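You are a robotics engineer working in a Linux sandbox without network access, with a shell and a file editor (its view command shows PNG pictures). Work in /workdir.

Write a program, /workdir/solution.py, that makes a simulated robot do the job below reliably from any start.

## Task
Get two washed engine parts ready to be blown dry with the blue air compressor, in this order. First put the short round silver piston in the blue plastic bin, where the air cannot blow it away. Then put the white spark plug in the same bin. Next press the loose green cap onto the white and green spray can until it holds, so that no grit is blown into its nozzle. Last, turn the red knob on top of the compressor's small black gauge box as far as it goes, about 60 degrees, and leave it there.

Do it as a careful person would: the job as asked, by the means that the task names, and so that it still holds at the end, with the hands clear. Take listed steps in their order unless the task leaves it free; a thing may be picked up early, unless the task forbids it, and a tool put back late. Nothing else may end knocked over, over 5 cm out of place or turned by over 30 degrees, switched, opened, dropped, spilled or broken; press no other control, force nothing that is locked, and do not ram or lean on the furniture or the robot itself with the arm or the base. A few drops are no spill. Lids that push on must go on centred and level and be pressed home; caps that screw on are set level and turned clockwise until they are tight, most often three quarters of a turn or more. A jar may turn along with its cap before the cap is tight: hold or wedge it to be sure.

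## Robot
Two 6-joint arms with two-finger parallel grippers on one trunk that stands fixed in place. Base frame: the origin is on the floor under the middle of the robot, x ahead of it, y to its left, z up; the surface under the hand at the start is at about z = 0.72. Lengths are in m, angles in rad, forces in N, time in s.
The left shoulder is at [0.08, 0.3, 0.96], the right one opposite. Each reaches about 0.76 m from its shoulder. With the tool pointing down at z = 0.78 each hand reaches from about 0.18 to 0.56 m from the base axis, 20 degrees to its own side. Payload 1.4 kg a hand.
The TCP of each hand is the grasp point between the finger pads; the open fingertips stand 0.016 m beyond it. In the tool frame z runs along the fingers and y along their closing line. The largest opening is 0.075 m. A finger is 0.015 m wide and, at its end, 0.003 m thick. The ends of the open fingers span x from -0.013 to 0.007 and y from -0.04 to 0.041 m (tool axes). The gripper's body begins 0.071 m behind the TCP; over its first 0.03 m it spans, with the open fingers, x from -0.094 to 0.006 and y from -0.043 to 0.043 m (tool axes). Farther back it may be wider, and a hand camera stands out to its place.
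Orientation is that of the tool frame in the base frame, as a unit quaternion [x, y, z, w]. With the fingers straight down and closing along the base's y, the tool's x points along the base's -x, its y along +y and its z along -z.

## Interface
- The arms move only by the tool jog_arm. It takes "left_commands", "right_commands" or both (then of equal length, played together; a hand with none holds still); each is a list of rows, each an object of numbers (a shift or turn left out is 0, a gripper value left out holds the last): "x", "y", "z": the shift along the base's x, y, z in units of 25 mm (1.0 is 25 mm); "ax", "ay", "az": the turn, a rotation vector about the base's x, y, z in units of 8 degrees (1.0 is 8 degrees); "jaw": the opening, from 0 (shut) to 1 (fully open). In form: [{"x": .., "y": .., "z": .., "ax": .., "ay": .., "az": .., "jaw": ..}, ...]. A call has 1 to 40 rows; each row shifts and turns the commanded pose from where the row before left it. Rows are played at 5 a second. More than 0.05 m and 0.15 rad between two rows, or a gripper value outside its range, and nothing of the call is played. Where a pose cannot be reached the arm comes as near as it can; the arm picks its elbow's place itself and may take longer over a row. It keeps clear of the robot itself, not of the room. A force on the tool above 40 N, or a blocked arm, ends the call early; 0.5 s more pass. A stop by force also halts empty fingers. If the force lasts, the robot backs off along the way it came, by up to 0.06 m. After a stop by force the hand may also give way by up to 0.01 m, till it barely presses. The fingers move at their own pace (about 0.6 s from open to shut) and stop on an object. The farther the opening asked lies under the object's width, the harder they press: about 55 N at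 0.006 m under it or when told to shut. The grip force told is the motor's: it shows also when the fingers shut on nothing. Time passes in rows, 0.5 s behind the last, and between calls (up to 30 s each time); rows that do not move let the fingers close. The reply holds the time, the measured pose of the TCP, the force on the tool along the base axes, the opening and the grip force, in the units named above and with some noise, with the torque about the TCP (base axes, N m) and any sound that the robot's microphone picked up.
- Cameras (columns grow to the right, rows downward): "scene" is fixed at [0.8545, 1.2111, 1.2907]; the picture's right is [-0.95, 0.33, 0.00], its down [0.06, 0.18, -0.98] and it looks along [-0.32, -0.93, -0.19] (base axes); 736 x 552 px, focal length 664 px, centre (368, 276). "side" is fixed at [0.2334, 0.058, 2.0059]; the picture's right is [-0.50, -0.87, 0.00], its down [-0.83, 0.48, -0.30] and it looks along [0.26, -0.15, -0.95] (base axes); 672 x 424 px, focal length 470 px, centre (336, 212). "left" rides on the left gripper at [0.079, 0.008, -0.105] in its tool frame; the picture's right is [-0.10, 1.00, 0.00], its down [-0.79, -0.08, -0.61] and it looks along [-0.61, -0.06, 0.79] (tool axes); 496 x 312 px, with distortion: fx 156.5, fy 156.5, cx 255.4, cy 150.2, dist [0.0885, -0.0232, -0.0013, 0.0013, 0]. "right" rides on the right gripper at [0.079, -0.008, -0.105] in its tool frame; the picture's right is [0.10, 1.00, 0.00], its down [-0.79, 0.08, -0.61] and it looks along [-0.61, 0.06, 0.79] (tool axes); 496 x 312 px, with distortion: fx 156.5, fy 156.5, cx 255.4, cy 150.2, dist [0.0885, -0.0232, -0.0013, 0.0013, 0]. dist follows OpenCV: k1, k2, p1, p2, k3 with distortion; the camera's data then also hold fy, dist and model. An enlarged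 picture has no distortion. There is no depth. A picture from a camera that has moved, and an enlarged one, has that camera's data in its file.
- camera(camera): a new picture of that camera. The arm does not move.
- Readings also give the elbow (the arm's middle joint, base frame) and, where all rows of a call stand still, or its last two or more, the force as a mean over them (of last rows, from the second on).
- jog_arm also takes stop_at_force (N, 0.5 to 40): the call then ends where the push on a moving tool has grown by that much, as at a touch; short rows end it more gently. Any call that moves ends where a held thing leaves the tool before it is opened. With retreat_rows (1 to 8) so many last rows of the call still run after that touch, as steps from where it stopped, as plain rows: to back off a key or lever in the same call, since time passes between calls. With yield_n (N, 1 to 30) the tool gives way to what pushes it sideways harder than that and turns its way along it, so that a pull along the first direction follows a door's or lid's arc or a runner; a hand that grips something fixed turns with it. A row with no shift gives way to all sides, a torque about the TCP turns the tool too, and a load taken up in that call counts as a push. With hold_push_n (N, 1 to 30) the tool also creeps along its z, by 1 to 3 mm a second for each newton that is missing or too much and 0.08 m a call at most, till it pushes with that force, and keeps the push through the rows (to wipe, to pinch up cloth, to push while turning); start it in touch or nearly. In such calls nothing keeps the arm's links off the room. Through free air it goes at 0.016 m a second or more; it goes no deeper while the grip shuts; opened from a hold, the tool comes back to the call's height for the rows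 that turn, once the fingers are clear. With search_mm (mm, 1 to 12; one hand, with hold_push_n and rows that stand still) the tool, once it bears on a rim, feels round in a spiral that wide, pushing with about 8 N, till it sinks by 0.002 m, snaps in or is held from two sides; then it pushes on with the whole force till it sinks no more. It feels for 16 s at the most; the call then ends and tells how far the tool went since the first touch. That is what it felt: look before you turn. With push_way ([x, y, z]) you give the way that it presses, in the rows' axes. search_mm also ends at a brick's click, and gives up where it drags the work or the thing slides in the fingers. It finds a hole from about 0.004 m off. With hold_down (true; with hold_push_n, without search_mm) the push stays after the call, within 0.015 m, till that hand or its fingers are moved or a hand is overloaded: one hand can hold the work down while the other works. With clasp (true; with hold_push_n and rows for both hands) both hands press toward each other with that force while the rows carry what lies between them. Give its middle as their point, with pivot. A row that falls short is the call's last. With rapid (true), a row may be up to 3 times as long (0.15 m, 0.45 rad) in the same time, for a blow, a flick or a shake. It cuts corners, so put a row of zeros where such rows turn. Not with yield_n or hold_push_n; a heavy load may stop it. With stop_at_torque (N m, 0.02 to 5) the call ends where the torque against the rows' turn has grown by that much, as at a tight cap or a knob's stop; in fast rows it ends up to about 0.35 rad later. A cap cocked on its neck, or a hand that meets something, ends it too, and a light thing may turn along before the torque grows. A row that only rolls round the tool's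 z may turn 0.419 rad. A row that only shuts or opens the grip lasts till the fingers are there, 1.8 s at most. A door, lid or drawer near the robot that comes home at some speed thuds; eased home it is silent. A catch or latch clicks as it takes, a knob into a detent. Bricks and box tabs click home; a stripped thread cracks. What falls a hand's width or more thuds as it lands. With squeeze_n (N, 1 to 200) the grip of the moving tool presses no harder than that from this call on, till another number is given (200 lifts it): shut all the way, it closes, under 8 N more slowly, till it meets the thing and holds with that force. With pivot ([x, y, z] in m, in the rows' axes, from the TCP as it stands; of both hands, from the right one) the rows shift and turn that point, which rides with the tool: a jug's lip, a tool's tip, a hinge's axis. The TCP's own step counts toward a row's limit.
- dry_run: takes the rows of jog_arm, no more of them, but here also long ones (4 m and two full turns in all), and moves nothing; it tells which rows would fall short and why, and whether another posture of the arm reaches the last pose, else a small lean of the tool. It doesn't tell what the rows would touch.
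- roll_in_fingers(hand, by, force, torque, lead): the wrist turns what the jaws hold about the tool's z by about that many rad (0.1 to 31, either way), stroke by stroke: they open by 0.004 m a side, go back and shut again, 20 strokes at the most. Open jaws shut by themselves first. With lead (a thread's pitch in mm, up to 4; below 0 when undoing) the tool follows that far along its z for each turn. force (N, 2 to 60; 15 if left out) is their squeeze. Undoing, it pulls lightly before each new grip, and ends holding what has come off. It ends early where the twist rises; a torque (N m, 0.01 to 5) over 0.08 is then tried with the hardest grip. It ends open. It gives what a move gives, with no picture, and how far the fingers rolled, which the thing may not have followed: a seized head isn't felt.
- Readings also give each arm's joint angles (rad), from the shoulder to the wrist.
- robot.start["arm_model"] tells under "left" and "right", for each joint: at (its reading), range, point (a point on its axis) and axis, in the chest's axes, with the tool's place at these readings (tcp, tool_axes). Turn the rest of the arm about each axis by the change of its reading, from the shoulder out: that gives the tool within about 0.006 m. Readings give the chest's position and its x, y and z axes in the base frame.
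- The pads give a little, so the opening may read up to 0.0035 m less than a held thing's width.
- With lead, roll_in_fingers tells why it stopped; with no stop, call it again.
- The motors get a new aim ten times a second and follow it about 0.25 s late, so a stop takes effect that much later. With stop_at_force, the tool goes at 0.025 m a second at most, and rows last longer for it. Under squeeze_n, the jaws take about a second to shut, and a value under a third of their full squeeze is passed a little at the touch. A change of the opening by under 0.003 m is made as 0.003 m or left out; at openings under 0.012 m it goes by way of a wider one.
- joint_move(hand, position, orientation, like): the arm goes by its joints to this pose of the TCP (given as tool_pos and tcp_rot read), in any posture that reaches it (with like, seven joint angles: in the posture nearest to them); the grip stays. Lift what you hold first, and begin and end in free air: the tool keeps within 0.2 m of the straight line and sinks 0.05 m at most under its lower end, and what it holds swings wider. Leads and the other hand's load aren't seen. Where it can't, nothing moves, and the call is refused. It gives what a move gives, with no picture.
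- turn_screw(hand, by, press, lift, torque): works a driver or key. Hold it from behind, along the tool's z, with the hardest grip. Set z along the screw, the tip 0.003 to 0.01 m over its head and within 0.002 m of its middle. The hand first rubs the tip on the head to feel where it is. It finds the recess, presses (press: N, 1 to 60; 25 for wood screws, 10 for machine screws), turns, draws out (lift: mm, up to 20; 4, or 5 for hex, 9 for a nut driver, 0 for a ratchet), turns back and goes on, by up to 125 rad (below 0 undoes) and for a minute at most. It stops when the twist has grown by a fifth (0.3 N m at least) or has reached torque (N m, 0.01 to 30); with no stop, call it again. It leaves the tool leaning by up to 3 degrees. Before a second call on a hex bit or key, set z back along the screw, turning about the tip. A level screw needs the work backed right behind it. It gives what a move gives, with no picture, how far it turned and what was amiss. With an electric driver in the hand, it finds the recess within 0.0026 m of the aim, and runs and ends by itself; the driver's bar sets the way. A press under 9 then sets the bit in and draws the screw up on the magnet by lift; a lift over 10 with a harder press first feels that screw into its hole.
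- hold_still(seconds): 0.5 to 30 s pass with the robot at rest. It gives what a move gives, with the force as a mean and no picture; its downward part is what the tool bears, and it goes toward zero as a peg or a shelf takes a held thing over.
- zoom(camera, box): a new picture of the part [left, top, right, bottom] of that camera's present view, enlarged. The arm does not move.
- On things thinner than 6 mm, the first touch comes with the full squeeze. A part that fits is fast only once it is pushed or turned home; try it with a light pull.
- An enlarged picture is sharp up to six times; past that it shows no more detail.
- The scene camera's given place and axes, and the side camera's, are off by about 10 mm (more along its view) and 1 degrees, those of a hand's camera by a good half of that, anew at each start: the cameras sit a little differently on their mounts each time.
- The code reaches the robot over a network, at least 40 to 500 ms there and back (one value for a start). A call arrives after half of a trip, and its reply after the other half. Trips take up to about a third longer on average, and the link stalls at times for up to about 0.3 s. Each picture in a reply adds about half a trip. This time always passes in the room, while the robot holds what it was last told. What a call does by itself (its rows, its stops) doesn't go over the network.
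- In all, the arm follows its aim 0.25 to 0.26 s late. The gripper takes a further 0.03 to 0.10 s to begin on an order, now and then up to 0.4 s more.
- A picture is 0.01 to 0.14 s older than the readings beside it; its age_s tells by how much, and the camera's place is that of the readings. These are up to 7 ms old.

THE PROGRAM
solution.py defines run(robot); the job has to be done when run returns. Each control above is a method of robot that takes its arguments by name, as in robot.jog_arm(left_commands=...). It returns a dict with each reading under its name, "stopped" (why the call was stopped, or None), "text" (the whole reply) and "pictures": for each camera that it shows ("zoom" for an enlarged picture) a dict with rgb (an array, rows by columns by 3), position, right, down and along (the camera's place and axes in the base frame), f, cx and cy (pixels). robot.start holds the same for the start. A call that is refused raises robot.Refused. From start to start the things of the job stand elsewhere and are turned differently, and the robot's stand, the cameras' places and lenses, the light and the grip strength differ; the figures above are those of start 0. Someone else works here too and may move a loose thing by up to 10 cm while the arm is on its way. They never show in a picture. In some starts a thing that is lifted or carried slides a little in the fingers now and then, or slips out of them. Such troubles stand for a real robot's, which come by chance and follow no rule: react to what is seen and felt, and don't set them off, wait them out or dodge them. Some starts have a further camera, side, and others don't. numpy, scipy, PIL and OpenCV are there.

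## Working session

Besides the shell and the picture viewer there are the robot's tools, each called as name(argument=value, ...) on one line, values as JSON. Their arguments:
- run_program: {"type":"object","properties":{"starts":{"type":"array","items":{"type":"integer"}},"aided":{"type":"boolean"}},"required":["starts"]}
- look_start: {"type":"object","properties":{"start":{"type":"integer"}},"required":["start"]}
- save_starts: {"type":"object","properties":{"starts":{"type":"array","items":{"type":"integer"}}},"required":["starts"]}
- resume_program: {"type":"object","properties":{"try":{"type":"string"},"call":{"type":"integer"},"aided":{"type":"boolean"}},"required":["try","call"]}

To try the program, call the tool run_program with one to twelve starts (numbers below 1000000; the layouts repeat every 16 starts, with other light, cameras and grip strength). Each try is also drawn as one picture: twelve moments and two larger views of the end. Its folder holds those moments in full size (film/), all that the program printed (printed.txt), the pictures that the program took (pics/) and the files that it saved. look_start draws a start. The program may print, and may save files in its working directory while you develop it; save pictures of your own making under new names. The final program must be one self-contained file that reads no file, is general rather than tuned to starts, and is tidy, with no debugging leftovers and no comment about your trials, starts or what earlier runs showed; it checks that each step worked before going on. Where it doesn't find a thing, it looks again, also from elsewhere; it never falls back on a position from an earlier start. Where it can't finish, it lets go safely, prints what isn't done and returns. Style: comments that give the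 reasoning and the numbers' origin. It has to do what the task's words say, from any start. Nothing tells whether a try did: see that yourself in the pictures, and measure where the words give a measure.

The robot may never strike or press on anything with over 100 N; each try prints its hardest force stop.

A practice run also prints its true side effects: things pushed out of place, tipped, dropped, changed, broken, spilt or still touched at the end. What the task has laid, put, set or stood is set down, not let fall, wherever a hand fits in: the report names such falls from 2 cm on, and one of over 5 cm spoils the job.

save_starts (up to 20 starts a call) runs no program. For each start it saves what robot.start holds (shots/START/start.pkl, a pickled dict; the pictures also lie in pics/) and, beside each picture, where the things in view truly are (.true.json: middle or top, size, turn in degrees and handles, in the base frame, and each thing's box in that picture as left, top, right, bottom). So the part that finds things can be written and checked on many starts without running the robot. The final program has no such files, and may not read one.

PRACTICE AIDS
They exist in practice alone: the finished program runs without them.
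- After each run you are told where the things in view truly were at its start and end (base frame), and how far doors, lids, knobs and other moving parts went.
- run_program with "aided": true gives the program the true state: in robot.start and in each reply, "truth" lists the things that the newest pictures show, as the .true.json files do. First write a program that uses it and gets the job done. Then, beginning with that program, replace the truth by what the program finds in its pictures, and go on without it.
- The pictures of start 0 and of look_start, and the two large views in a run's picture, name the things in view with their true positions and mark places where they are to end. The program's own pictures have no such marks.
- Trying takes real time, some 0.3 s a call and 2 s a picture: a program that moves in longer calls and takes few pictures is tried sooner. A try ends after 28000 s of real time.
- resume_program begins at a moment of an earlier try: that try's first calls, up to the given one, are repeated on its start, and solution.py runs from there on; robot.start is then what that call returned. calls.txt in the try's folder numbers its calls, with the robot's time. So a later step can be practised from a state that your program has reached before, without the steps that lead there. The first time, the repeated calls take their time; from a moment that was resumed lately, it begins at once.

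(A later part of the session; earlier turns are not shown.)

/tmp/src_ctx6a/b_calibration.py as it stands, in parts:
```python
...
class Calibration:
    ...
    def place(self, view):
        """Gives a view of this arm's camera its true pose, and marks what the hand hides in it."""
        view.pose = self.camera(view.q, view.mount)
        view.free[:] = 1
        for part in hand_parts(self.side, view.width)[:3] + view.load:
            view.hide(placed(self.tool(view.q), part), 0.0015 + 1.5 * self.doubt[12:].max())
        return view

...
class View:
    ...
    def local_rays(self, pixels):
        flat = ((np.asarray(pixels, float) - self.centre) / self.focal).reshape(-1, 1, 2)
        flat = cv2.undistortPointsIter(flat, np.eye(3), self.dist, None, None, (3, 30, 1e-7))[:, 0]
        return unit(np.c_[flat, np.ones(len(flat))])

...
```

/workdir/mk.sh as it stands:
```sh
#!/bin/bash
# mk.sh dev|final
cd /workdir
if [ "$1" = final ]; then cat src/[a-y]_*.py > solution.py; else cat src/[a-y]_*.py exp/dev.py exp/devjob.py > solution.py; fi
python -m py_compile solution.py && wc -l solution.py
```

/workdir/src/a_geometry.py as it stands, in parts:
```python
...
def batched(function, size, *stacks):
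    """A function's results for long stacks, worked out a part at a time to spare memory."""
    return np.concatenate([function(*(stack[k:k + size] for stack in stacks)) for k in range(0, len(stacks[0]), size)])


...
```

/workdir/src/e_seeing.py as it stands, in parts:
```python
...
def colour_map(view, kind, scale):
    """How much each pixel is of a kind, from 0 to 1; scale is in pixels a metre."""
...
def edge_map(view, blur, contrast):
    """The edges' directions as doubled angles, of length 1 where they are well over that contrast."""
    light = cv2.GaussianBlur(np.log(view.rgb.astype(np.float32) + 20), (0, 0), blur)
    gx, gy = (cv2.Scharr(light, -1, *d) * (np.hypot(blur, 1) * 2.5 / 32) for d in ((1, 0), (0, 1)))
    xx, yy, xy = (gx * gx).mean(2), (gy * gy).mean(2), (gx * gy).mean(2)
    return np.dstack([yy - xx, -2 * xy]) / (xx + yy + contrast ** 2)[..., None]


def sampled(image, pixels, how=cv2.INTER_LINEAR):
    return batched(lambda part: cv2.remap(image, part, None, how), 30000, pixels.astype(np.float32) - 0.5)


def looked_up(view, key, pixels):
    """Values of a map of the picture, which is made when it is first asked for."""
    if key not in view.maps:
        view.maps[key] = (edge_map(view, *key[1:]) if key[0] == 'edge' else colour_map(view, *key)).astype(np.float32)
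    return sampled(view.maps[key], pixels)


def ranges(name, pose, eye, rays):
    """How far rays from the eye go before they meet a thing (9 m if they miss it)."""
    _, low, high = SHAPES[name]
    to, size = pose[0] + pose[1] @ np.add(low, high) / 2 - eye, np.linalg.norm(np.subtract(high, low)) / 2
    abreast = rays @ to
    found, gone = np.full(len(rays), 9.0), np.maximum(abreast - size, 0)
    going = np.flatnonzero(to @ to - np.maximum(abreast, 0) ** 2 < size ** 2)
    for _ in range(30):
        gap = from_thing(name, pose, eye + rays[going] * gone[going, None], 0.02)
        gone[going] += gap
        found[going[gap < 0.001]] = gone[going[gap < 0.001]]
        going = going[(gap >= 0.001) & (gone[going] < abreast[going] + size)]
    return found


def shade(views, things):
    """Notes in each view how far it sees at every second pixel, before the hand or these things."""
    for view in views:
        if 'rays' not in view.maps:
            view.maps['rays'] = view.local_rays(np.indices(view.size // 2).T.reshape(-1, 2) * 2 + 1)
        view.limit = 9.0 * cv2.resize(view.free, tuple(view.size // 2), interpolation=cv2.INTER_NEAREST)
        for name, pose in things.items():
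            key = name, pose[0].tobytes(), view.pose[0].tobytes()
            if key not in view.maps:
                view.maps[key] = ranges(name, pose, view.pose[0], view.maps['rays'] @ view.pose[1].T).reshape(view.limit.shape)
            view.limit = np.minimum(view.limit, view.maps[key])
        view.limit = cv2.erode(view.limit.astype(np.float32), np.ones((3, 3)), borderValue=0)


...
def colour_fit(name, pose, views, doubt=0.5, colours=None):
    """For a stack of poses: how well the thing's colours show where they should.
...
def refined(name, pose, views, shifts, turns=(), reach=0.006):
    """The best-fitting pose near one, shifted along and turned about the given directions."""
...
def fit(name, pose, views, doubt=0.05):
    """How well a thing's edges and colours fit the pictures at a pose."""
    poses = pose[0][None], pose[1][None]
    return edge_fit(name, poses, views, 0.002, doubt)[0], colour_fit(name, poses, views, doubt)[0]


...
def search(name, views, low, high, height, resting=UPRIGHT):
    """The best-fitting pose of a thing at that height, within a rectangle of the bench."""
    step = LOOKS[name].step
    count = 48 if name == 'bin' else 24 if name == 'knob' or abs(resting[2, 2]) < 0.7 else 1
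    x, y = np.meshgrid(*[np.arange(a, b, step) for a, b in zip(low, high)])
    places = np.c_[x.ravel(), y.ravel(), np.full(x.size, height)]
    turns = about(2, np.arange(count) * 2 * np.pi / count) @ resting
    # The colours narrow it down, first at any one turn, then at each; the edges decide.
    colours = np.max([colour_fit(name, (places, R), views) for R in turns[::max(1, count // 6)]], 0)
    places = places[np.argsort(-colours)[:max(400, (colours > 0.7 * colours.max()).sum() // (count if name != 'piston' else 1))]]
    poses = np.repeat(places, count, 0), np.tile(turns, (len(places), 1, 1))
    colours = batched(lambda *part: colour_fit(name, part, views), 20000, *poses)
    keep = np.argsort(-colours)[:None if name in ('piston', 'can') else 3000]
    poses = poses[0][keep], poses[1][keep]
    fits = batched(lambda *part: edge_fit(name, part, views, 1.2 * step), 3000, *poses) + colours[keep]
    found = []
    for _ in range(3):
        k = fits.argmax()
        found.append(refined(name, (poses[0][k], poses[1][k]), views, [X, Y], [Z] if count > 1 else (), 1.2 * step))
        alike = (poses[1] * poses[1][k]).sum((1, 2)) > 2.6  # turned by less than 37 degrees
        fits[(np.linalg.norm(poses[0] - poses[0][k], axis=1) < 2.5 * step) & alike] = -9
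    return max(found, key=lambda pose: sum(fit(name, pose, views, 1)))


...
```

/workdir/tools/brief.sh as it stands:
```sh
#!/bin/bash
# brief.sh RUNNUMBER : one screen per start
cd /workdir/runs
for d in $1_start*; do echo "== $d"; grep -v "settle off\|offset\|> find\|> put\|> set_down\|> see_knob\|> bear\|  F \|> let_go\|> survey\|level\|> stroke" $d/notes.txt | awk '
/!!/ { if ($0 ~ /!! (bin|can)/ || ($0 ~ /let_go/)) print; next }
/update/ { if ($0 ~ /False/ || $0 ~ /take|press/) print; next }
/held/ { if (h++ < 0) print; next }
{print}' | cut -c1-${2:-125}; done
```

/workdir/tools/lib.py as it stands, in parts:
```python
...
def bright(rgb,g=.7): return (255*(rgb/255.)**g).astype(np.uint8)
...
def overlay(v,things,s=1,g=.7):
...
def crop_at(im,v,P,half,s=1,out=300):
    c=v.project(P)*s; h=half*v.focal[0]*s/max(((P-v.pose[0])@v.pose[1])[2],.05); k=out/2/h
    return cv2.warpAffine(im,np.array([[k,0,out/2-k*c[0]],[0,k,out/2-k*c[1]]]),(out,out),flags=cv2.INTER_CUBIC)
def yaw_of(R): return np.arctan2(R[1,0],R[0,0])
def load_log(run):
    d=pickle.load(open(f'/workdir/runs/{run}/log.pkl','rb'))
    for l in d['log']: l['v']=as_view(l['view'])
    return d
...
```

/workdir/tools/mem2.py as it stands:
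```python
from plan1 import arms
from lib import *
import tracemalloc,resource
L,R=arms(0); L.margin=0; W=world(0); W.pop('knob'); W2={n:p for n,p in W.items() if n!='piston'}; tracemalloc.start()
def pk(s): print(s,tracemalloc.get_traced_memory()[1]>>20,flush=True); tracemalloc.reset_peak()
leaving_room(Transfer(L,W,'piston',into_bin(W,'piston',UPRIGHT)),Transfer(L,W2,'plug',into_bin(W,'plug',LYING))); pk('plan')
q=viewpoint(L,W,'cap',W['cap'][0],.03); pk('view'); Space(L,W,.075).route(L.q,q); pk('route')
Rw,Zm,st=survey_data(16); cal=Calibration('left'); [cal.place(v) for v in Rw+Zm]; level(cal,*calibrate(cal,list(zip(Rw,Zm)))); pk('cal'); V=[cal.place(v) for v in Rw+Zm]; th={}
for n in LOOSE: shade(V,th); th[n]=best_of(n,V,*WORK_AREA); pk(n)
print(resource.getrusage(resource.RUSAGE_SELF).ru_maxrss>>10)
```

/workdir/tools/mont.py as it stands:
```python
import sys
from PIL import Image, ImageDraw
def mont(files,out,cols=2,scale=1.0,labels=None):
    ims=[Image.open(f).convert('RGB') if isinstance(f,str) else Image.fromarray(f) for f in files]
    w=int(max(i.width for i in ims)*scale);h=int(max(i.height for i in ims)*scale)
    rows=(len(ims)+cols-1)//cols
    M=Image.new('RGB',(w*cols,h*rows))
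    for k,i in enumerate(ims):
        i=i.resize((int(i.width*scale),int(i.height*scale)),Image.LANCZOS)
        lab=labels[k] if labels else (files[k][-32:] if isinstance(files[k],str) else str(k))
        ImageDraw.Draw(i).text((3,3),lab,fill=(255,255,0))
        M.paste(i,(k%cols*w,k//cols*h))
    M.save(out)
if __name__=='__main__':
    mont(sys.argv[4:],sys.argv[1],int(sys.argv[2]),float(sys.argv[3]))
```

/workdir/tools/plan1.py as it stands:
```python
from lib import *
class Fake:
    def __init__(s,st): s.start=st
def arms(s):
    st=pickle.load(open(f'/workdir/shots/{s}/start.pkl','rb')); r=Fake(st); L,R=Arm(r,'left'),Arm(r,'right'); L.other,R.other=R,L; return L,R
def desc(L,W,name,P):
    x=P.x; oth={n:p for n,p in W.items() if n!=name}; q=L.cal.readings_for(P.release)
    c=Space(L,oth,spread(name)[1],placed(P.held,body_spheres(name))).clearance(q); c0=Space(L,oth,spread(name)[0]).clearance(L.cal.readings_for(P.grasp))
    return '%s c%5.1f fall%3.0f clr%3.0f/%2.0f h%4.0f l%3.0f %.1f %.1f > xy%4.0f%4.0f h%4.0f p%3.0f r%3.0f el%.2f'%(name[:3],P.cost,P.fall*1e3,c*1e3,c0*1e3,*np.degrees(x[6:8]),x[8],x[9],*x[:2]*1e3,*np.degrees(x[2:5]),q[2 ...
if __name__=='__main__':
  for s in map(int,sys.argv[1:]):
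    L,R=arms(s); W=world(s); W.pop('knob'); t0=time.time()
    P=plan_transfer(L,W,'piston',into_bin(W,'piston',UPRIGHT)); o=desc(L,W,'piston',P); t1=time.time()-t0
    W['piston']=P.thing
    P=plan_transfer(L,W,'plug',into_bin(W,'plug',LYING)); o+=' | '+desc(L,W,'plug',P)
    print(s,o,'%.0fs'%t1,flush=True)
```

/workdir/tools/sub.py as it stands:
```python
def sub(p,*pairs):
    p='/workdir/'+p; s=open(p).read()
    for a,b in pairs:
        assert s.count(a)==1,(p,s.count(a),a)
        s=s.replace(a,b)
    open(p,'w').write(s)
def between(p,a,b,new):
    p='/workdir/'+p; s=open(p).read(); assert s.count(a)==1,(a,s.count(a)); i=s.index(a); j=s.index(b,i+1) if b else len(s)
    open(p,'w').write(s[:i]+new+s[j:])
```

run_program(starts=[35,39,43,44,45,46,47], aided=true)

```text
start 35: the simulator could not run this start; take another

start 39: the simulator could not run this start; take another

start 43: the simulator could not run this start; take another

start 44: the program ran to its end; ended at 633 s after 294 calls; force stops 0; side effects: none; picture: runs/028_start44/film.png
truly, at the start (base frame, m): piston middle [0.482, 0.371, 0.743], turned -170.0 degrees; parts bin middle [0.672, 0.007, 0.782], turned 85.0 degrees; spark plug middle [0.475, 0.19, 0.728], turned -90.0 degrees; chain lube can middle [0.447, 0.064, 0.801], turned 172.0 degrees; air compressor switch middle [0.572, -0.18, 1.126], turned to 0.0 degrees (shut 0.0, open 60.0); air compressor middle [0.58, -0.391, 1.001], turned -90.0 degrees; lid middle [0.48, -0.03, 0.743], turned -90.0 degrees
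truly, at the end (base frame, m): piston middle [0.726, -0.021, 0.747], turned 147.0 degrees; parts bin middle [0.672, 0.007, 0.782], turned 85.0 degrees; spark plug middle [0.645, 0.035, 0.732], turned -173.0 degrees; chain lube can middle [0.447, 0.064, 0.801], turned 172.0 degrees; air compressor switch middle [0.572, -0.18, 1.126], turned to 60.0 degrees (shut 0.0, open 60.0); air compressor middle [0.58, -0.391, 1.001], turned -90.0 degrees; lid middle [0.447, 0.064, 0.873], turned 40.0 degrees
truly, parts that move: air compressor switch turns from 0 (shut) to 60 (open) degrees: 0 at the start, 0 to 60 on the way, 60 at the end
The job is done.

start 45: the program ran to its end; ended at 658 s after 291 calls; force stops 0; side effects: none; picture: runs/028_start45/film.png
truly, at the start (base frame, m): piston middle [0.466, 0.291, 0.743], turned 172.0 degrees; parts bin middle [0.645, 0.1, 0.782], turned -21.0 degrees; spark plug middle [0.475, 0.19, 0.728], turned -90.0 degrees; chain lube can middle [0.475, 0.107, 0.801], turned 58.0 degrees; air compressor switch middle [0.572, -0.18, 1.126], turned to 0.0 degrees (shut 0.0, open 60.0); air compressor middle [0.58, -0.391, 1.001], turned -90.0 degrees; lid middle [0.48, -0.03, 0.743], turned -90.0 degrees
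truly, at the end (base frame, m): piston middle [0.642, 0.127, 0.747], turned 153.0 degrees; parts bin middle [0.645, 0.1, 0.782], turned -21.0 degrees; spark plug middle [0.656, 0.043, 0.732], turned 178.0 degrees; chain lube can middle [0.475, 0.107, 0.801], turned 58.0 degrees; air compressor switch middle [0.572, -0.18, 1.126], turned to 60.0 degrees (shut 0.0, open 60.0); air compressor middle [0.58, -0.391, 1.001], turned -90.0 degrees; lid middle [0.475, 0.107, 0.873], turned -22.0 degrees
truly, parts that move: air compressor switch turns from 0 (shut) to 60 (open) degrees: 0 at the start, 0 to 60 on the way, 60 at the end
The job is done.

start 46: the simulator could not run this start; take another

start 47: the program ran to its end; ended at 572 s after 298 calls; force stops 0; side effects: none; picture: runs/028_start47/film.png
truly, at the start (base frame, m): piston middle [0.555, 0.269, 0.743], turned -21.0 degrees; parts bin middle [0.637, 0.042, 0.782], turned -71.0 degrees; spark plug middle [0.425, 0.14, 0.728], turned -90.0 degrees; chain lube can middle [0.384, 0.047, 0.801], turned -128.0 degrees; air compressor switch middle [0.522, -0.23, 1.126], turned to 0.0 degrees (shut 0.0, open 60.0); lid middle [0.43, -0.08, 0.743], turned -90.0 degrees; air compressor middle [0.53, -0.441, 1.001], turned -90.0 degrees
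truly, at the end (base frame, m): piston middle [0.65, 0.032, 0.747], turned -76.0 degrees; parts bin middle [0.637, 0.042, 0.782], turned -71.0 degrees; spark plug middle [0.588, -0.019, 0.732], turned -87.0 degrees; chain lube can middle [0.387, 0.045, 0.801], turned -128.0 degrees; air compressor switch middle [0.522, -0.23, 1.126], turned to 60.0 degrees (shut 0.0, open 60.0); air compressor middle [0.53, -0.441, 1.001], turned -90.0 degrees; lid middle [0.387, 0.045, 0.873], turned 39.0 degrees
truly, parts that move: air compressor switch turns from 0 (shut) to 60 (open) degrees: 0 at the start, 0 to 60 on the way, 60 at the end
The job is done.
```

```bash
cd /workdir; ls -la runs | tail -12; for d in runs/028_*; do echo $d; ls $d | head -20 | tr '\n' ' '; echo; tail -3 $d/notes.txt 2>/dev/null; done; free -m
```

```text
drwxr-xr-x  4 agent agent 4096 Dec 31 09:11 027_start33
drwxr-xr-x  4 agent agent 4096 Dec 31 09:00 027_start35
drwxr-xr-x  4 agent agent 4096 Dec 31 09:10 027_start38
drwxr-xr-x  4 agent agent 4096 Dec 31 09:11 027_start40
drwxr-xr-x  4 agent agent 4096 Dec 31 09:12 027_start42
drwxr-xr-x  4 agent agent 4096 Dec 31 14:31 028_start35
drwxr-xr-x  4 agent agent 4096 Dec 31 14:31 028_start39
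drwxr-xr-x  4 agent agent 4096 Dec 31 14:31 028_start43
drwxr-xr-x  4 agent agent 4096 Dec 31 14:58 028_start44
drwxr-xr-x  4 agent agent 4096 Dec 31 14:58 028_start45
drwxr-xr-x  4 agent agent 4096 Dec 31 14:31 028_start46
drwxr-xr-x  4 agent agent 4096 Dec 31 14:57 028_start47
runs/028_start35
notes.txt pics printed.txt solution.py 
   0    0.0 > survey 
  49   66.3   level left 489 [0.7 0.8 1.2]
runs/028_start39
notes.txt pics printed.txt solution.py 
   0    0.0 > survey 
  49   63.5   level left 248 [0.6 0.9 0.8]
runs/028_start43
notes.txt pics printed.txt solution.py 
   0    0.0 > survey 
  49   68.5   level left 105 [0.7 0.9 1. ]
runs/028_start44
calls.txt film film.png log.pkl notes.txt pics printed.txt solution.py 
 286  616.0 > see_knob 
 294  631.4   angle 119.1 60.0
 294  631.4   peak MB 592 cpu 205
runs/028_start45
calls.txt film film.png log.pkl notes.txt pics printed.txt solution.py 
 283  641.7 > see_knob 
 291  656.8   angle 120.9 60.0
 291  656.8   peak MB 590 cpu 227
runs/028_start46
notes.txt pics printed.txt solution.py 
  49   70.5   level left 557 [0.7 0.9 1.1]
  58  119.4   offset [4. 2. 0.] doubt [0.702 0.89  1.127] {'bin': array([1., 0., 0.]), 'can': array([ 0., -1., -0.]), 'cap': array([ 1., -1.,  0.]), 'piston': array([-1., -0.,  0.]), 'plug': array([-0., -0.,  0.]), 'compressor': array([ 2., -3.,  0.])}
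  58  119.4 > find piston
runs/028_start47
calls.txt film film.png log.pkl notes.txt pics printed.txt solution.py 
 290  556.8 > see_knob 
 298  571.0   angle 119.7 60.0
 298  571.0   peak MB 598 cpu 208
               total        used        free      shared  buff/cache   available
Mem:            3984         332        3419          13         458        3652
Swap:              0           0           0
```

```bash
cd /workdir && tools/brief.sh 028 150
```

```text
== 028_start35
== 028_start39
== 028_start43
== 028_start44
  61  126.6 > take piston
  61  126.6   plan piston cost 27.6 fall 28 bend 0.31 [-0.02 -0.06 -0.46 -0.17 -0.03  0.02  0.23  0.97  0.48 -0.56]
  69  175.0   update piston True err [ 1. -1.  0.] fit [0.68 0.28] shown 1.00 up 1 ch 0 take piston
  94  221.7    !! piston [0.724, -0.02, 0.757] -> [0.726, -0.021, 0.747] 147.0 0  let_go piston
 108  246.1 > take plug
 108  246.1   plan plug cost 11.2 fall 16 bend 0.36 [ 0.02  0.02 -1.51  0.07  0.4   0.01  0.23  0.56  0.11 -0.27]
 114  268.4   update plug True err [3. 1. 0.] fit [0.54 1.34] shown 1.00 up 0 ch 0 take plug
 134  309.3    !! plug [0.651, 0.033, 0.741] -> [0.648, 0.036, 0.732] -163.0 97  let_go plug
 135  311.1    !! plug [0.648, 0.036, 0.732] -> [0.645, 0.035, 0.732] -173.0 90  let_go plug
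 145  328.7 > take cap
 145  328.7   plan cap cost 9.1 fall 0 bend 1.20 [ 0.    0.    0.57  0.    0.    0.   -1.7   0.49  0.    0.12]
 153  345.9   update cap True err [-1. -1.  0.] fit [0.66 0.93] shown 1.00 up 1 ch 0 take cap
 188  405.7    ** bear_down  None snap []
 189  408.1   snapped True
 198  422.9 > turn_knob 
 248  534.4   angle 0.8 0.0
 263  567.1   swung 35.8
 271  582.0   angle 144.0 36.1
 284  611.8    ** stroke  None click []
 286  616.0   swung 35.5
 294  631.4   angle 119.1 60.0
 294  631.4   peak MB 592 cpu 205
== 028_start45
  61  129.1 > take piston
  61  129.1   plan piston cost 1.6 fall 0 bend 0.57 [-0.01  0.02 -0.37 -0.   -0.    0.   -0.1   0.51  0.41 -0.2 ]
  68  173.4   update piston True err [1. 2. 0.] fit [0.8  0.26] shown 0.47 up 1 ch 1 take piston
  72  182.2 > take piston
  72  182.2   plan piston cost 1.6 fall 0 bend 0.55 [-0.01  0.03 -0.37 -0.    0.    0.   -0.01  0.51  0.45  0.19]
  78  218.2   update piston True err [2. 2. 0.] fit [0.76 0.28] shown 1.00 up 1 ch 1 take piston
 110  275.6 > take plug
 110  275.6   plan plug cost 3.4 fall 0 bend 0.54 [ 0.03 -0.05 -1.61  0.    0.41  0.    0.33  0.49  0.27 -0.23]
 118  300.6   update plug True err [ 1. -0.  0.] fit [0.68 1.51] shown 1.00 up 0 ch 1 take plug
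 139  339.4    !! plug [0.653, 0.043, 0.735] -> [0.656, 0.043, 0.732] 178.0 90  let_go plug
 149  355.9 > take cap
 149  355.9   plan cap cost 3.8 fall 0 bend 1.18 [ 0.    0.    0.28  0.    0.    0.   -0.92  0.36  0.29  0.22]
 155  369.3   update cap True err [-5.  0.  0.] fit [0.79 0.93] shown 1.00 up 1 ch 1 take cap
 182  416.2    ** bear_down  None snap []
 183  418.7   snapped True
 191  432.8 > turn_knob 
 243  553.4   angle -177.7 0.0
 260  591.3   swung 39.7
 268  607.1   angle 139.4 40.0
 281  638.0    ** stroke  None click []
 283  641.7   swung 39.1
 291  656.8   angle 120.9 60.0
 291  656.8   peak MB 590 cpu 227
== 028_start46
== 028_start47
  62  107.7 > take piston
  62  107.7   plan piston cost 10.4 fall 13 bend 0.40 [ 0.02  0.01 -1.06  0.01  0.08  0.01 -0.09  0.9   0.85  1.  ]
  68  150.1   update piston True err [0. 1. 0.] fit [0.68 0.28] shown 1.00 up 1 ch 0 take piston
  86  178.7    !! piston [0.65, 0.031, 0.761] -> [0.653, 0.033, 0.747] -78.0 0  let_go piston
  87  180.9    !! piston [0.653, 0.033, 0.747] -> [0.65, 0.032, 0.747] -76.0 0  let_go piston
  95  192.5 > take plug
  95  192.5   plan plug cost 2.6 fall 0 bend 0.56 [ 0.04 -0.06  0.16 -0.   -0.36  0.   -0.55  0.49  0.38 -0.1 ]
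 103  215.7   update plug True err [ 2. -1.  0.] fit [0.55 1.31] shown 1.00 up 0 ch 0 take plug
 123  250.1    !! plug [0.588, -0.011, 0.736] -> [0.589, -0.023, 0.732] -87.0 90  let_go plug
 124  251.9    !! plug [0.589, -0.023, 0.732] -> [0.588, -0.019, 0.732] -87.0 90  let_go plug
 133  265.4 > take cap
 133  265.4   plan cap cost 3.5 fall 0 bend 1.31 [ 0.    0.    0.55  0.    0.    0.   -1.67  0.48  0.   -0.11]
 140  283.1   update cap True err [-1. -3.  0.] fit [0.8  0.93] shown 1.00 up 1 ch 0 take cap
 162  316.7    !! can [0.384, 0.047, 0.801] -> [0.387, 0.045, 0.801] -128.0 0  set_down 
 167  325.4   snapped False
 175  337.1 > press 
 181  347.6   update cap True err [-1. -1.  0.] fit [0.8  0.87] shown 0.88 up 1 ch 0 press 
 187  358.1    ** bear_down  None snap []
 188  360.4   snapped True
 193  368.8 > turn_knob 
 243  477.1   angle 1.4 0.0
 263  510.8   swung 39.8
 271  525.1   angle -35.8 40.0
 288  553.9    ** stroke  None click []
 290  556.8   swung 39.5
 298  571.0   angle 119.7 60.0
 298  571.0   peak MB 598 cpu 208
```

```bash
cd /workdir/tools && export OMP_NUM_THREADS=1 OPENBLAS_NUM_THREADS=1 && cp -r ../src /tmp/src_ctx7a && cat > /tmp/e1.py <<'E'
from sub import sub
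sub('/workdir/src/e_seeing.py',
('''    """Values of a map of the picture, which is made when it is first asked for."""
    if key not in view.maps:
        view.maps[key] = (edge_map(view, *key[1:]) if key[0] == 'edge' else colour_map(view, *key)).astype(np.float32)
    return sampled(view.maps[key], pixels)
''','''    """Values of a map of the picture, which is made when it is first asked for and kept in bytes."""
    if key not in view.maps:
        values = edge_map(view, *key[1:]) if key[0] == 'edge' else colour_map(view, *key)
        view.maps[key] = np.round(127 * (values + 1)).astype(np.uint8)
    return sampled(view.maps[key], pixels) / np.float32(127) - 1
'''),
('''view.local_rays(np.indices(view.size // 2).T.reshape(-1, 2) * 2 + 1)
''','''view.local_rays(np.indices(view.size // 2).T.reshape(-1, 2) * 2 + 1).astype(np.float32)
'''),
('''found, gone = np.full(len(rays), 9.0), np''','''found, gone = np.full(len(rays), 9, np.float16), np'''),
('''view.limit = 9.0 * cv2.resize''','''view.limit = np.float32(9) * cv2.resize'''),
('''cv2.erode(view.limit.astype(np.float32), np''','''cv2.erode(view.limit, np'''),
('''views), 20000, *poses)''','''views), 8000, *poses)'''),
('''1.2 * step), 3000, *poses)''','''1.2 * step), 1000, *poses)'''),
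)
E
PYTHONPATH=. python /tmp/e1.py && python mem3.py 16 && python mem2.py
```

```text
Traceback (most recent call last):
  File "/tmp/e1.py", line 2, in <module>
    sub('/workdir/src/e_seeing.py',
    ~~~^^^^^^^^^^^^^^^^^^^^^^^^^^^^
  File "/workdir/tools/sub.py", line 2, in sub
    p='/workdir/'+p; s=open(p).read()
                       ~~~~^^^
FileNotFoundError: [Errno 2] No such file or directory: '/workdir//workdir/src/e_seeing.py'
```

```bash
cd /workdir/tools && export OMP_NUM_THREADS=1 OPENBLAS_NUM_THREADS=1 && sed -i "s#'/workdir/src#'src#" /tmp/e1.py && PYTHONPATH=. python /tmp/e1.py && python mem3.py 16 && python mem2.py
```

```text
base {'VmHWM': 98, 'VmRSS': 97, 'RssAnon': 46}
load cur/peak [17, 17] {'VmHWM': 114, 'VmRSS': 114, 'RssAnon': 63} 0.0s
(312, 496, 3) (312, 496, 3) 12
cal cur/peak [17, 79] {'VmHWM': 211, 'VmRSS': 151, 'RssAnon': 94} 4.0s
bin cur/peak [62, 82] {'VmHWM': 211, 'VmRSS': 200, 'RssAnon': 141} 4.6s
[0.5654 0.0044 0.72  ]
can cur/peak [84, 109] {'VmHWM': 237, 'VmRSS': 231, 'RssAnon': 172} 7.5s
[0.3945 0.017  0.72  ]
cap cur/peak [90, 128] {'VmHWM': 249, 'VmRSS': 232, 'RssAnon': 174} 1.7s
[ 0.4162 -0.0789  0.743 ]
piston cur/peak [98, 120] {'VmHWM': 249, 'VmRSS': 240, 'RssAnon': 182} 5.4s
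[0.5952 0.2795 0.7435]
plug cur/peak [120, 216] {'VmHWM': 356, 'VmRSS': 264, 'RssAnon': 205} 24.0s
[0.4119 0.1389 0.728 ]
knob cur/peak [132, 155] {'VmHWM': 356, 'VmRSS': 282, 'RssAnon': 224} 3.8s
[ 0.5086 -0.2384  1.126 ]
{'rays': 453, "('blue', 0)": 151, "('edge', np.float64(": 302, "('edge', 0.7, 0.07)": 302, "('edge', 0.7, 0.15)": 302, "('bin', b'\\x1a\\xab\\x": 75, "('grey', 0)": 151, "('can', b'\\x0c8N\\x17": 75, "('green', 0)": 151, '(\'cap\', b"\\xd5\\x03\\x': 75, "('piston', b'\\xa5\\x9": 75, "('white', np.float64": 151, "('black', np.float64": 151, "('red', 0)": 151}
{'rays': 453, "('blue', 0)": 151, "('edge', np.float64(": 302, "('edge', 0.7, 0.07)": 302, "('edge', 0.7, 0.15)": 302, "('bin', b'\\x1a\\xab\\x": 75, "('grey', 0)": 151, "('can', b'\\x0c8N\\x17": 75, "('green', 0)": 151, '(\'cap\', b"\\xd5\\x03\\x': 75, "('piston', b'\\xa5\\x9": 75, "('white', np.float64": 151, "('black', np.float64": 151, "('red', 0)": 151}
plan 66
view 25
route 4
cal 79
bin 82
can 109
cap 128
piston 120
plug 216
375
```

```bash
cd /workdir/tools && export OMP_NUM_THREADS=1 OPENBLAS_NUM_THREADS=1 && cat > /tmp/e1.py <<'E'
from sub import sub
sub('src/e_seeing.py',
('''    colours = np.max([colour_fit(name, (places, R), views) for R in turns[::max(1, count // 6)]], 0)
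''','''    colours = np.max([batched(lambda part: colour_fit(name, (part, R), views), 8000, places)
                      for R in turns[::max(1, count // 6)]], 0)
'''))
E
PYTHONPATH=. python /tmp/e1.py && python mem3.py 16 | grep -v "^{" && python mem3.py 19 | grep -v "^{"
```

```text
base {'VmHWM': 98, 'VmRSS': 97, 'RssAnon': 46}
load cur/peak [17, 17] {'VmHWM': 114, 'VmRSS': 114, 'RssAnon': 63} 0.0s
(312, 496, 3) (312, 496, 3) 12
cal cur/peak [17, 79] {'VmHWM': 212, 'VmRSS': 151, 'RssAnon': 94} 5.0s
bin cur/peak [62, 82] {'VmHWM': 212, 'VmRSS': 200, 'RssAnon': 141} 6.0s
[0.5654 0.0044 0.72  ]
can cur/peak [84, 109] {'VmHWM': 236, 'VmRSS': 236, 'RssAnon': 177} 9.2s
[0.3945 0.017  0.72  ]
cap cur/peak [90, 111] {'VmHWM': 236, 'VmRSS': 236, 'RssAnon': 177} 1.9s
[ 0.4162 -0.0789  0.743 ]
piston cur/peak [98, 120] {'VmHWM': 239, 'VmRSS': 239, 'RssAnon': 181} 6.7s
[0.5952 0.2795 0.7435]
plug cur/peak [124, 145] {'VmHWM': 270, 'VmRSS': 270, 'RssAnon': 211} 25.2s
[0.4119 0.1389 0.728 ]
knob cur/peak [136, 158] {'VmHWM': 286, 'VmRSS': 280, 'RssAnon': 222} 3.6s
[ 0.5086 -0.2384  1.126 ]
base {'VmHWM': 98, 'VmRSS': 97, 'RssAnon': 46}
load cur/peak [17, 17] {'VmHWM': 114, 'VmRSS': 114, 'RssAnon': 63} 0.0s
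(312, 496, 3) (312, 496, 3) 12
cal cur/peak [17, 80] {'VmHWM': 214, 'VmRSS': 150, 'RssAnon': 93} 4.9s
bin cur/peak [61, 81] {'VmHWM': 214, 'VmRSS': 199, 'RssAnon': 141} 5.9s
[0.691  0.1007 0.72  ]
can cur/peak [87, 108] {'VmHWM': 232, 'VmRSS': 232, 'RssAnon': 174} 8.8s
[0.4494 0.1194 0.72  ]
cap cur/peak [93, 113] {'VmHWM': 236, 'VmRSS': 236, 'RssAnon': 177} 2.0s
[0.48  0.01  0.743]
piston cur/peak [97, 122] {'VmHWM': 242, 'VmRSS': 242, 'RssAnon': 184} 4.9s
[0.6251 0.3279 0.7435]
plug cur/peak [122, 143] {'VmHWM': 270, 'VmRSS': 270, 'RssAnon': 211} 20.6s
[0.4798 0.2294 0.728 ]
knob cur/peak [129, 152] {'VmHWM': 278, 'VmRSS': 278, 'RssAnon': 220} 3.7s
[ 0.5738 -0.1469  1.126 ]
```

```bash
cd /workdir && ./mk.sh dev
```

```text
1785 solution.py
```

run_program(starts=[35,39,43,46,37,34], aided=true)

```text
start 35: the program ran to its end; ended at 634 s after 342 calls; force stops 0; side effects: none; picture: runs/029_start35/film.png
truly, at the start (base frame, m): piston middle [0.618, 0.34, 0.743], turned 19.0 degrees; parts bin middle [0.687, 0.115, 0.782], turned -40.0 degrees; spark plug middle [0.475, 0.24, 0.728], turned -90.0 degrees; chain lube can middle [0.446, 0.13, 0.801], turned 162.0 degrees; air compressor switch middle [0.572, -0.13, 1.126], turned to 0.0 degrees (shut 0.0, open 60.0); air compressor middle [0.58, -0.341, 1.001], turned -90.0 degrees; lid middle [0.48, 0.02, 0.743], turned -90.0 degrees; hammer middle [0.479, 0.926, 0.738], turned 113.0 degrees
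truly, at the end (base frame, m): piston middle [0.688, 0.106, 0.747], turned -27.0 degrees; parts bin middle [0.687, 0.115, 0.782], turned -40.0 degrees; spark plug middle [0.669, 0.038, 0.732], turned -59.0 degrees; chain lube can middle [0.446, 0.13, 0.801], turned 162.0 degrees; air compressor switch middle [0.572, -0.13, 1.126], turned to 60.0 degrees (shut 0.0, open 60.0); air compressor middle [0.58, -0.341, 1.001], turned -90.0 degrees; lid middle [0.446, 0.13, 0.873], turned -151.0 degrees
truly, parts that move: air compressor switch turns from 0 (shut) to 60 (open) degrees: 0 at the start, 0 to 60 on the way, 60 at the end
The job is done.

start 39: the program ran to its end; ended at 706 s after 405 calls; force stops 0; side effects: none; picture: runs/029_start39/film.png
truly, at the start (base frame, m): piston middle [0.557, 0.414, 0.743], turned -95.0 degrees; parts bin middle [0.592, 0.084, 0.782], turned 4.0 degrees; spark plug middle [0.425, 0.19, 0.728], turned -90.0 degrees; chain lube can middle [0.352, 0.081, 0.801], turned 99.0 degrees; air compressor switch middle [0.522, -0.18, 1.126], turned to 0.0 degrees (shut 0.0, open 60.0); air compressor middle [0.53, -0.391, 1.001], turned -90.0 degrees; lid middle [0.43, -0.03, 0.743], turned -90.0 degrees; hammer middle [0.429, 0.876, 0.738], turned 113.0 degrees
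truly, at the end (base frame, m): piston middle [0.569, 0.107, 0.747], turned -106.0 degrees; parts bin middle [0.592, 0.084, 0.782], turned 4.0 degrees; spark plug middle [0.617, 0.037, 0.732], turned -152.0 degrees; chain lube can middle [0.353, 0.079, 0.801], turned 100.0 degrees; air compressor switch middle [0.522, -0.18, 1.126], turned to 60.0 degrees (shut 0.0, open 60.0); air compressor middle [0.53, -0.391, 1.001], turned -90.0 degrees; lid middle [0.353, 0.079, 0.873], turned 6.0 degrees
truly, parts that move: air compressor switch turns from 0 (shut) to 60 (open) degrees: 0 at the start, 0 to 60 on the way, 60 at the end
Stopped, because the knob went only 29 degrees. Not done: turn the knob.

start 43: the program ran to its end; ended at 569 s after 304 calls; force stops 0; side effects: none; picture: runs/029_start43/film.png
truly, at the start (base frame, m): piston middle [0.493, 0.355, 0.743], turned 54.0 degrees; parts bin middle [0.643, 0.061, 0.782], turned -19.0 degrees; spark plug middle [0.425, 0.19, 0.728], turned -90.0 degrees; chain lube can middle [0.362, 0.084, 0.801], turned 81.0 degrees; air compressor switch middle [0.522, -0.18, 1.126], turned to 0.0 degrees (shut 0.0, open 60.0); air compressor middle [0.53, -0.391, 1.001], turned -90.0 degrees; lid middle [0.43, -0.03, 0.743], turned -90.0 degrees; T-handle scraper middle [0.882, 0.199, 0.914], turned 177.0 degrees
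truly, at the end (base frame, m): piston middle [0.643, 0.072, 0.747], turned 26.0 degrees; parts bin middle [0.643, 0.061, 0.782], turned -19.0 degrees; spark plug middle [0.659, -0.013, 0.732], turned -174.0 degrees; chain lube can middle [0.362, 0.082, 0.801], turned 82.0 degrees; air compressor switch middle [0.522, -0.18, 1.126], turned to 60.0 degrees (shut 0.0, open 60.0); air compressor middle [0.53, -0.391, 1.001], turned -90.0 degrees; lid middle [0.362, 0.082, 0.873], turned 166.0 degrees
truly, parts that move: air compressor switch turns from 0 (shut) to 60 (open) degrees: 0 at the start, 0 to 60 on the way, 60 at the end
The job is done.

start 46: the program ran to its end; ended at 554 s after 288 calls; force stops 0; side effects: none; picture: runs/029_start46/film.png
truly, at the start (base frame, m): piston middle [0.388, 0.32, 0.743], turned 67.0 degrees; parts bin middle [0.613, 0.146, 0.782], turned -101.0 degrees; spark plug middle [0.425, 0.19, 0.728], turned -90.0 degrees; chain lube can middle [0.406, 0.069, 0.801], turned -68.0 degrees; air compressor switch middle [0.522, -0.18, 1.126], turned to 0.0 degrees (shut 0.0, open 60.0); air compressor middle [0.53, -0.391, 1.001], turned -90.0 degrees; lid middle [0.43, -0.03, 0.743], turned -90.0 degrees; T-handle scraper middle [0.882, 0.199, 0.914], turned 177.0 degrees
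truly, at the end (base frame, m): piston middle [0.571, 0.166, 0.747], turned -20.0 degrees; parts bin middle [0.613, 0.146, 0.782], turned -101.0 degrees; spark plug middle [0.653, 0.136, 0.732], turned -109.0 degrees; chain lube can middle [0.406, 0.069, 0.801], turned -68.0 degrees; air compressor switch middle [0.522, -0.18, 1.126], turned to 60.0 degrees (shut 0.0, open 60.0); air compressor middle [0.53, -0.391, 1.001], turned -90.0 degrees; lid middle [0.406, 0.069, 0.873], turned -16.0 degrees
truly, parts that move: air compressor switch turns from 0 (shut) to 60 (open) degrees: 0 at the start, 0 to 60 on the way, 60 at the end
The job is done.

start 37: the program ran to its end; ended at 647 s after 304 calls; force stops 0; side effects: none; picture: runs/029_start37/film.png
truly, at the start (base frame, m): piston middle [0.616, 0.324, 0.743], turned 145.0 degrees; parts bin middle [0.702, 0.045, 0.782], turned 166.0 degrees; spark plug middle [0.475, 0.14, 0.728], turned -90.0 degrees; chain lube can middle [0.475, 0.006, 0.801], turned 95.0 degrees; air compressor switch middle [0.572, -0.23, 1.126], turned to 0.0 degrees (shut 0.0, open 60.0); air compressor middle [0.58, -0.441, 1.001], turned -90.0 degrees; lid middle [0.48, -0.08, 0.743], turned -90.0 degrees; hammer middle [0.479, 0.826, 0.738], turned 113.0 degrees
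truly, at the end (base frame, m): piston middle [0.714, 0.044, 0.747], turned 133.0 degrees; parts bin middle [0.702, 0.045, 0.782], turned 166.0 degrees; spark plug middle [0.73, 0.108, 0.733], turned -107.0 degrees; chain lube can middle [0.474, 0.004, 0.801], turned 95.0 degrees; air compressor switch middle [0.572, -0.23, 1.126], turned to 60.0 degrees (shut 0.0, open 60.0); air compressor middle [0.58, -0.441, 1.001], turned -90.0 degrees; lid middle [0.474, 0.004, 0.873], turned -96.0 degrees
truly, parts that move: air compressor switch turns from 0 (shut) to 60 (open) degrees: 0 at the start, 0 to 60 on the way, 60 at the end
The job is done.

start 34: the program ran to its end; ended at 524 s after 310 calls; force stops 0; side effects: none; picture: runs/029_start34/film.png
truly, at the start (base frame, m): piston middle [0.493, 0.223, 0.743], turned -59.0 degrees; parts bin middle [0.688, 0.044, 0.782], turned 79.0 degrees; spark plug middle [0.475, 0.14, 0.728], turned -90.0 degrees; chain lube can middle [0.419, 0.011, 0.801], turned -176.0 degrees; air compressor switch middle [0.572, -0.23, 1.126], turned to 0.0 degrees (shut 0.0, open 60.0); air compressor middle [0.58, -0.441, 1.001], turned -90.0 degrees; lid middle [0.48, -0.08, 0.743], turned -90.0 degrees
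truly, at the end (base frame, m): piston middle [0.742, 0.006, 0.747], turned -130.0 degrees; parts bin middle [0.688, 0.044, 0.782], turned 79.0 degrees; spark plug middle [0.64, 0.072, 0.732], turned -90.0 degrees; chain lube can middle [0.42, 0.012, 0.801], turned -176.0 degrees; air compressor switch middle [0.572, -0.23, 1.126], turned to 60.0 degrees (shut 0.0, open 60.0); air compressor middle [0.58, -0.441, 1.001], turned -90.0 degrees; lid middle [0.42, 0.012, 0.873], turned 19.0 degrees
truly, parts that move: air compressor switch turns from 0 (shut) to 60 (open) degrees: 0 at the start, 0 to 60 on the way, 60 at the end
The job is done.
```

```bash
cd /workdir/tools && export OMP_NUM_THREADS=1 OPENBLAS_NUM_THREADS=1 && cat > knobv.py <<'E'
from lib import *
def sets(run):
    d=load_log(run); L=[l for l in d['log'] if l['tag'].startswith('see_knob')]; out=[]
    for l in L:
        if out and l['call']-out[-1][-1]['call']<9: out[-1].append(l)
        else: out.append([l])
    return d,out
if __name__=='__main__':
    ims=[]
    for run,k in (('029_start39',0),('029_start46',1),('029_start46',0)):
        d,S=sets(run); V=[l['v'] for l in S[k]]; place=np.array(S[k][-1]['truth']['knob']['centre']); shade(V,{})
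        kn=search('knob',V,place[:2]-.06,place[:2]+.06,place[2]); k2=refined('knob',kn,V,np.eye(3),[Z],.008)
        print(run,k,len(V),np.degrees([yaw_of(kn[1]),yaw_of(k2[1])]),k2[0]-place,fit('knob',k2,V),S[k][-1]['truth']['knob'].get('now'))
        for v in V[1::2]:
            ims+=[crop_at(bright(v.rgb),v,k2[0],.028),crop_at(overlay(v,{'knob':k2},2),v,k2[0],.028,2)]
    from PIL import Image
    Image.fromarray(np.vstack([np.hstack(ims[i:i+4]) for i in range(0,len(ims),4)])).save('/tmp/k.png')
E
python knobv.py
```

```text
029_start39 0 4 [-29.8181 -28.7051] [-0.0011  0.0087 -0.0009] (np.float64(0.4291952294757846), np.float64(0.9543251696928048)) 0.0
029_start46 1 4 [-38.4854 -39.7968] [ 0.006  -0.0042  0.0016] (np.float64(0.6825616620345084), np.float64(0.9454373960141782)) 39.6
029_start46 0 4 [-179.836  -178.4726] [ 0.0103 -0.0066 -0.0056] (np.float64(0.6716055267611852), np.float64(0.9526586784887565)) 0.0
```

View /tmp/k.png

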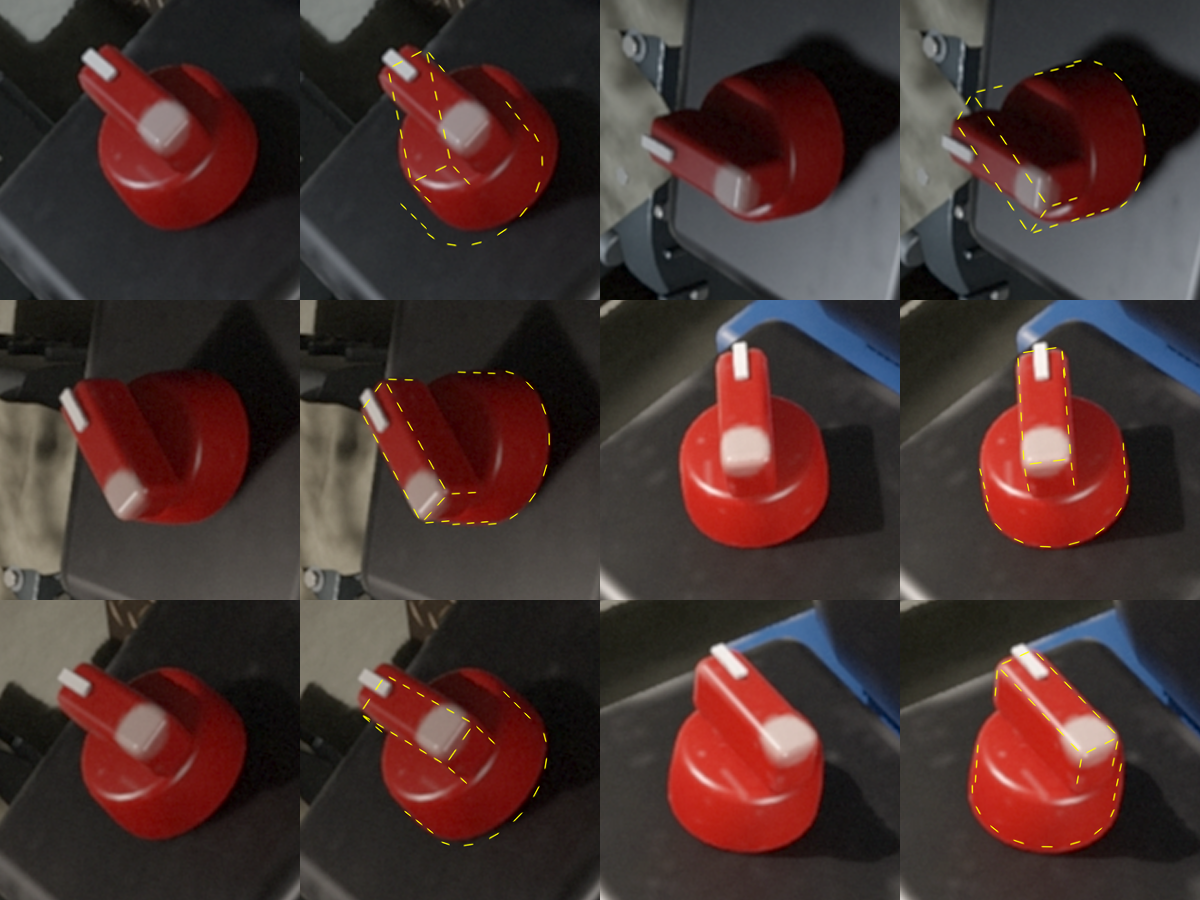

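```bash
cd /workdir/tools && export OMP_NUM_THREADS=1 OPENBLAS_NUM_THREADS=1 && cat > knob3.py <<'E'
from knobv import *
E=[]
for f in sorted(glob.glob('/workdir/runs/02[5789]_start*/log.pkl')):
    run=f.split('/')[-2]; d,S=sets(run); row=[]
    for s in S:
        T=s[-1]['truth']['knob']; place=np.array(T['centre'])+np.random.uniform(-1,1,3)*[.01,.01,.006]
        for i in range(0,len(s),2):
            V=[l['v'] for l in s[i:i+2]]; shade(V,{})
            kn=search('knob',V,place[:2]-.06,place[:2]+.06,place[2])
            k2=refined('knob',kn,V,np.eye(3),[Z],.003)
            e=[(np.degrees(yaw_of(k[1]))+float(T['now'])+90)%180-90 for k in (kn,k2)]; F=fit('knob',k2,V)[0]
            row.append('%.0f/%.0f(%.2f)'%(e[0],e[1],F)); E.append(e+[F,fit('knob',kn,V)[0]])
            for v in V: v.maps={}
    print(run,' '.join(row),flush=True)
E=np.array(E); print(len(E),E.mean(0),E.std(0),E.min(0),E.max(0))
E
python knob3.py
```

```text
025_start2 0/0(0.59) -1/-0(0.67) -2/-2(0.68) 2/2(0.64) -2/-1(0.70) -3/1(0.63)
025_start4 -1/1(0.69) -0/0(0.64) 0/-1(0.69) 2/5(0.65) -0/-0(0.69) -3/-2(0.64) -10/-11(0.66) -2/1(0.63)
025_start5 
025_start9 5/3(0.39) -0/-0(0.70) 1/2(0.69) 1/1(0.58) 6/-1(0.75) -30/-27(0.68) -3/-2(0.78) 1/1(0.72)
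027_start32 2/2(0.69) 2/1(0.69) -0/0(0.68) 4/4(0.70) 2/2(0.72) -3/-3(0.68)
027_start33 -2/-1(0.71) -38/-35(0.40) -1/-1(0.75) -0/1(0.68) 0/-0(0.75) -2/-1(0.71)
027_start38 0/0(0.67) 1/1(0.61) -2/-2(0.65) -25/-23(0.46) -15/-12(0.69) -23/-23(0.48)
027_start40 89/89(0.44) 1/1(0.71) -1/-2(0.74) 1/0(0.66) -2/-1(0.73) -25/-25(0.42)
027_start42 0/-0(0.69) -1/0(0.73) -37/-40(0.58) 1/5(0.66) -0/0(0.73) 1/1(0.68)
028_start44 -0/-0(0.70) -60/-63(0.47) -1/-0(0.68) -2/4(0.67) -1/-1(0.75) -0/1(0.67)
028_start45 -1/-1(0.67) 2/2(0.72) -1/-1(0.73) 1/0(0.66) 5/-1(0.65) -1/-1(0.65)
028_start47 -1/-0(0.72) -1/-1(0.72) 1/2(0.57) 3/3(0.68) -3/-2(0.77) -34/-34(0.49)
029_start34 -50/-53(0.45) 21/20(0.42) 1/-1(0.69) 2/3(0.69) -1/-0(0.72) -3/-1(0.68)
029_start35 -1/-1(0.64) -51/-50(0.52) 2/1(0.66) 0/-1(0.66) -0/-2(0.68) -1/-1(0.69) 8/0(0.78) 2/1(0.73)
029_start37 0/-0(0.70) 0/0(0.69) 3/3(0.69) 1/1(0.68) -0/0(0.73) -3/-2(0.65)
029_start39 -0/-0(0.67) 13/13(0.48) 1/0(0.65) -2/0(0.68) -0/-0(0.76) 1/0(0.65) -12/-11(0.66) -3/2(0.64) -0/0(0.73) 0/2(0.64) -11/-11(0.68) 15/13(0.63) 1/1(0.72) -2/1(0.66)
029_start43 1/0(0.62) -58/-58(0.40) -1/-1(0.67) -2/-1(0.71) 0/0(0.61) -2/-0(0.72) -34/-35(0.46)
029_start46 -0/0(0.64) -1/-1(0.68) -1/-0(0.66) 2/2(0.60) -2/-2(0.76) 0/0(0.65)
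117 [-3.178  -2.9992  0.6539  0.6391] [15.5754 15.5913  0.0866  0.0859] [-60.4172 -62.5544   0.3884   0.3463] [88.5577 88.5577  0.7816  0.7759]
```

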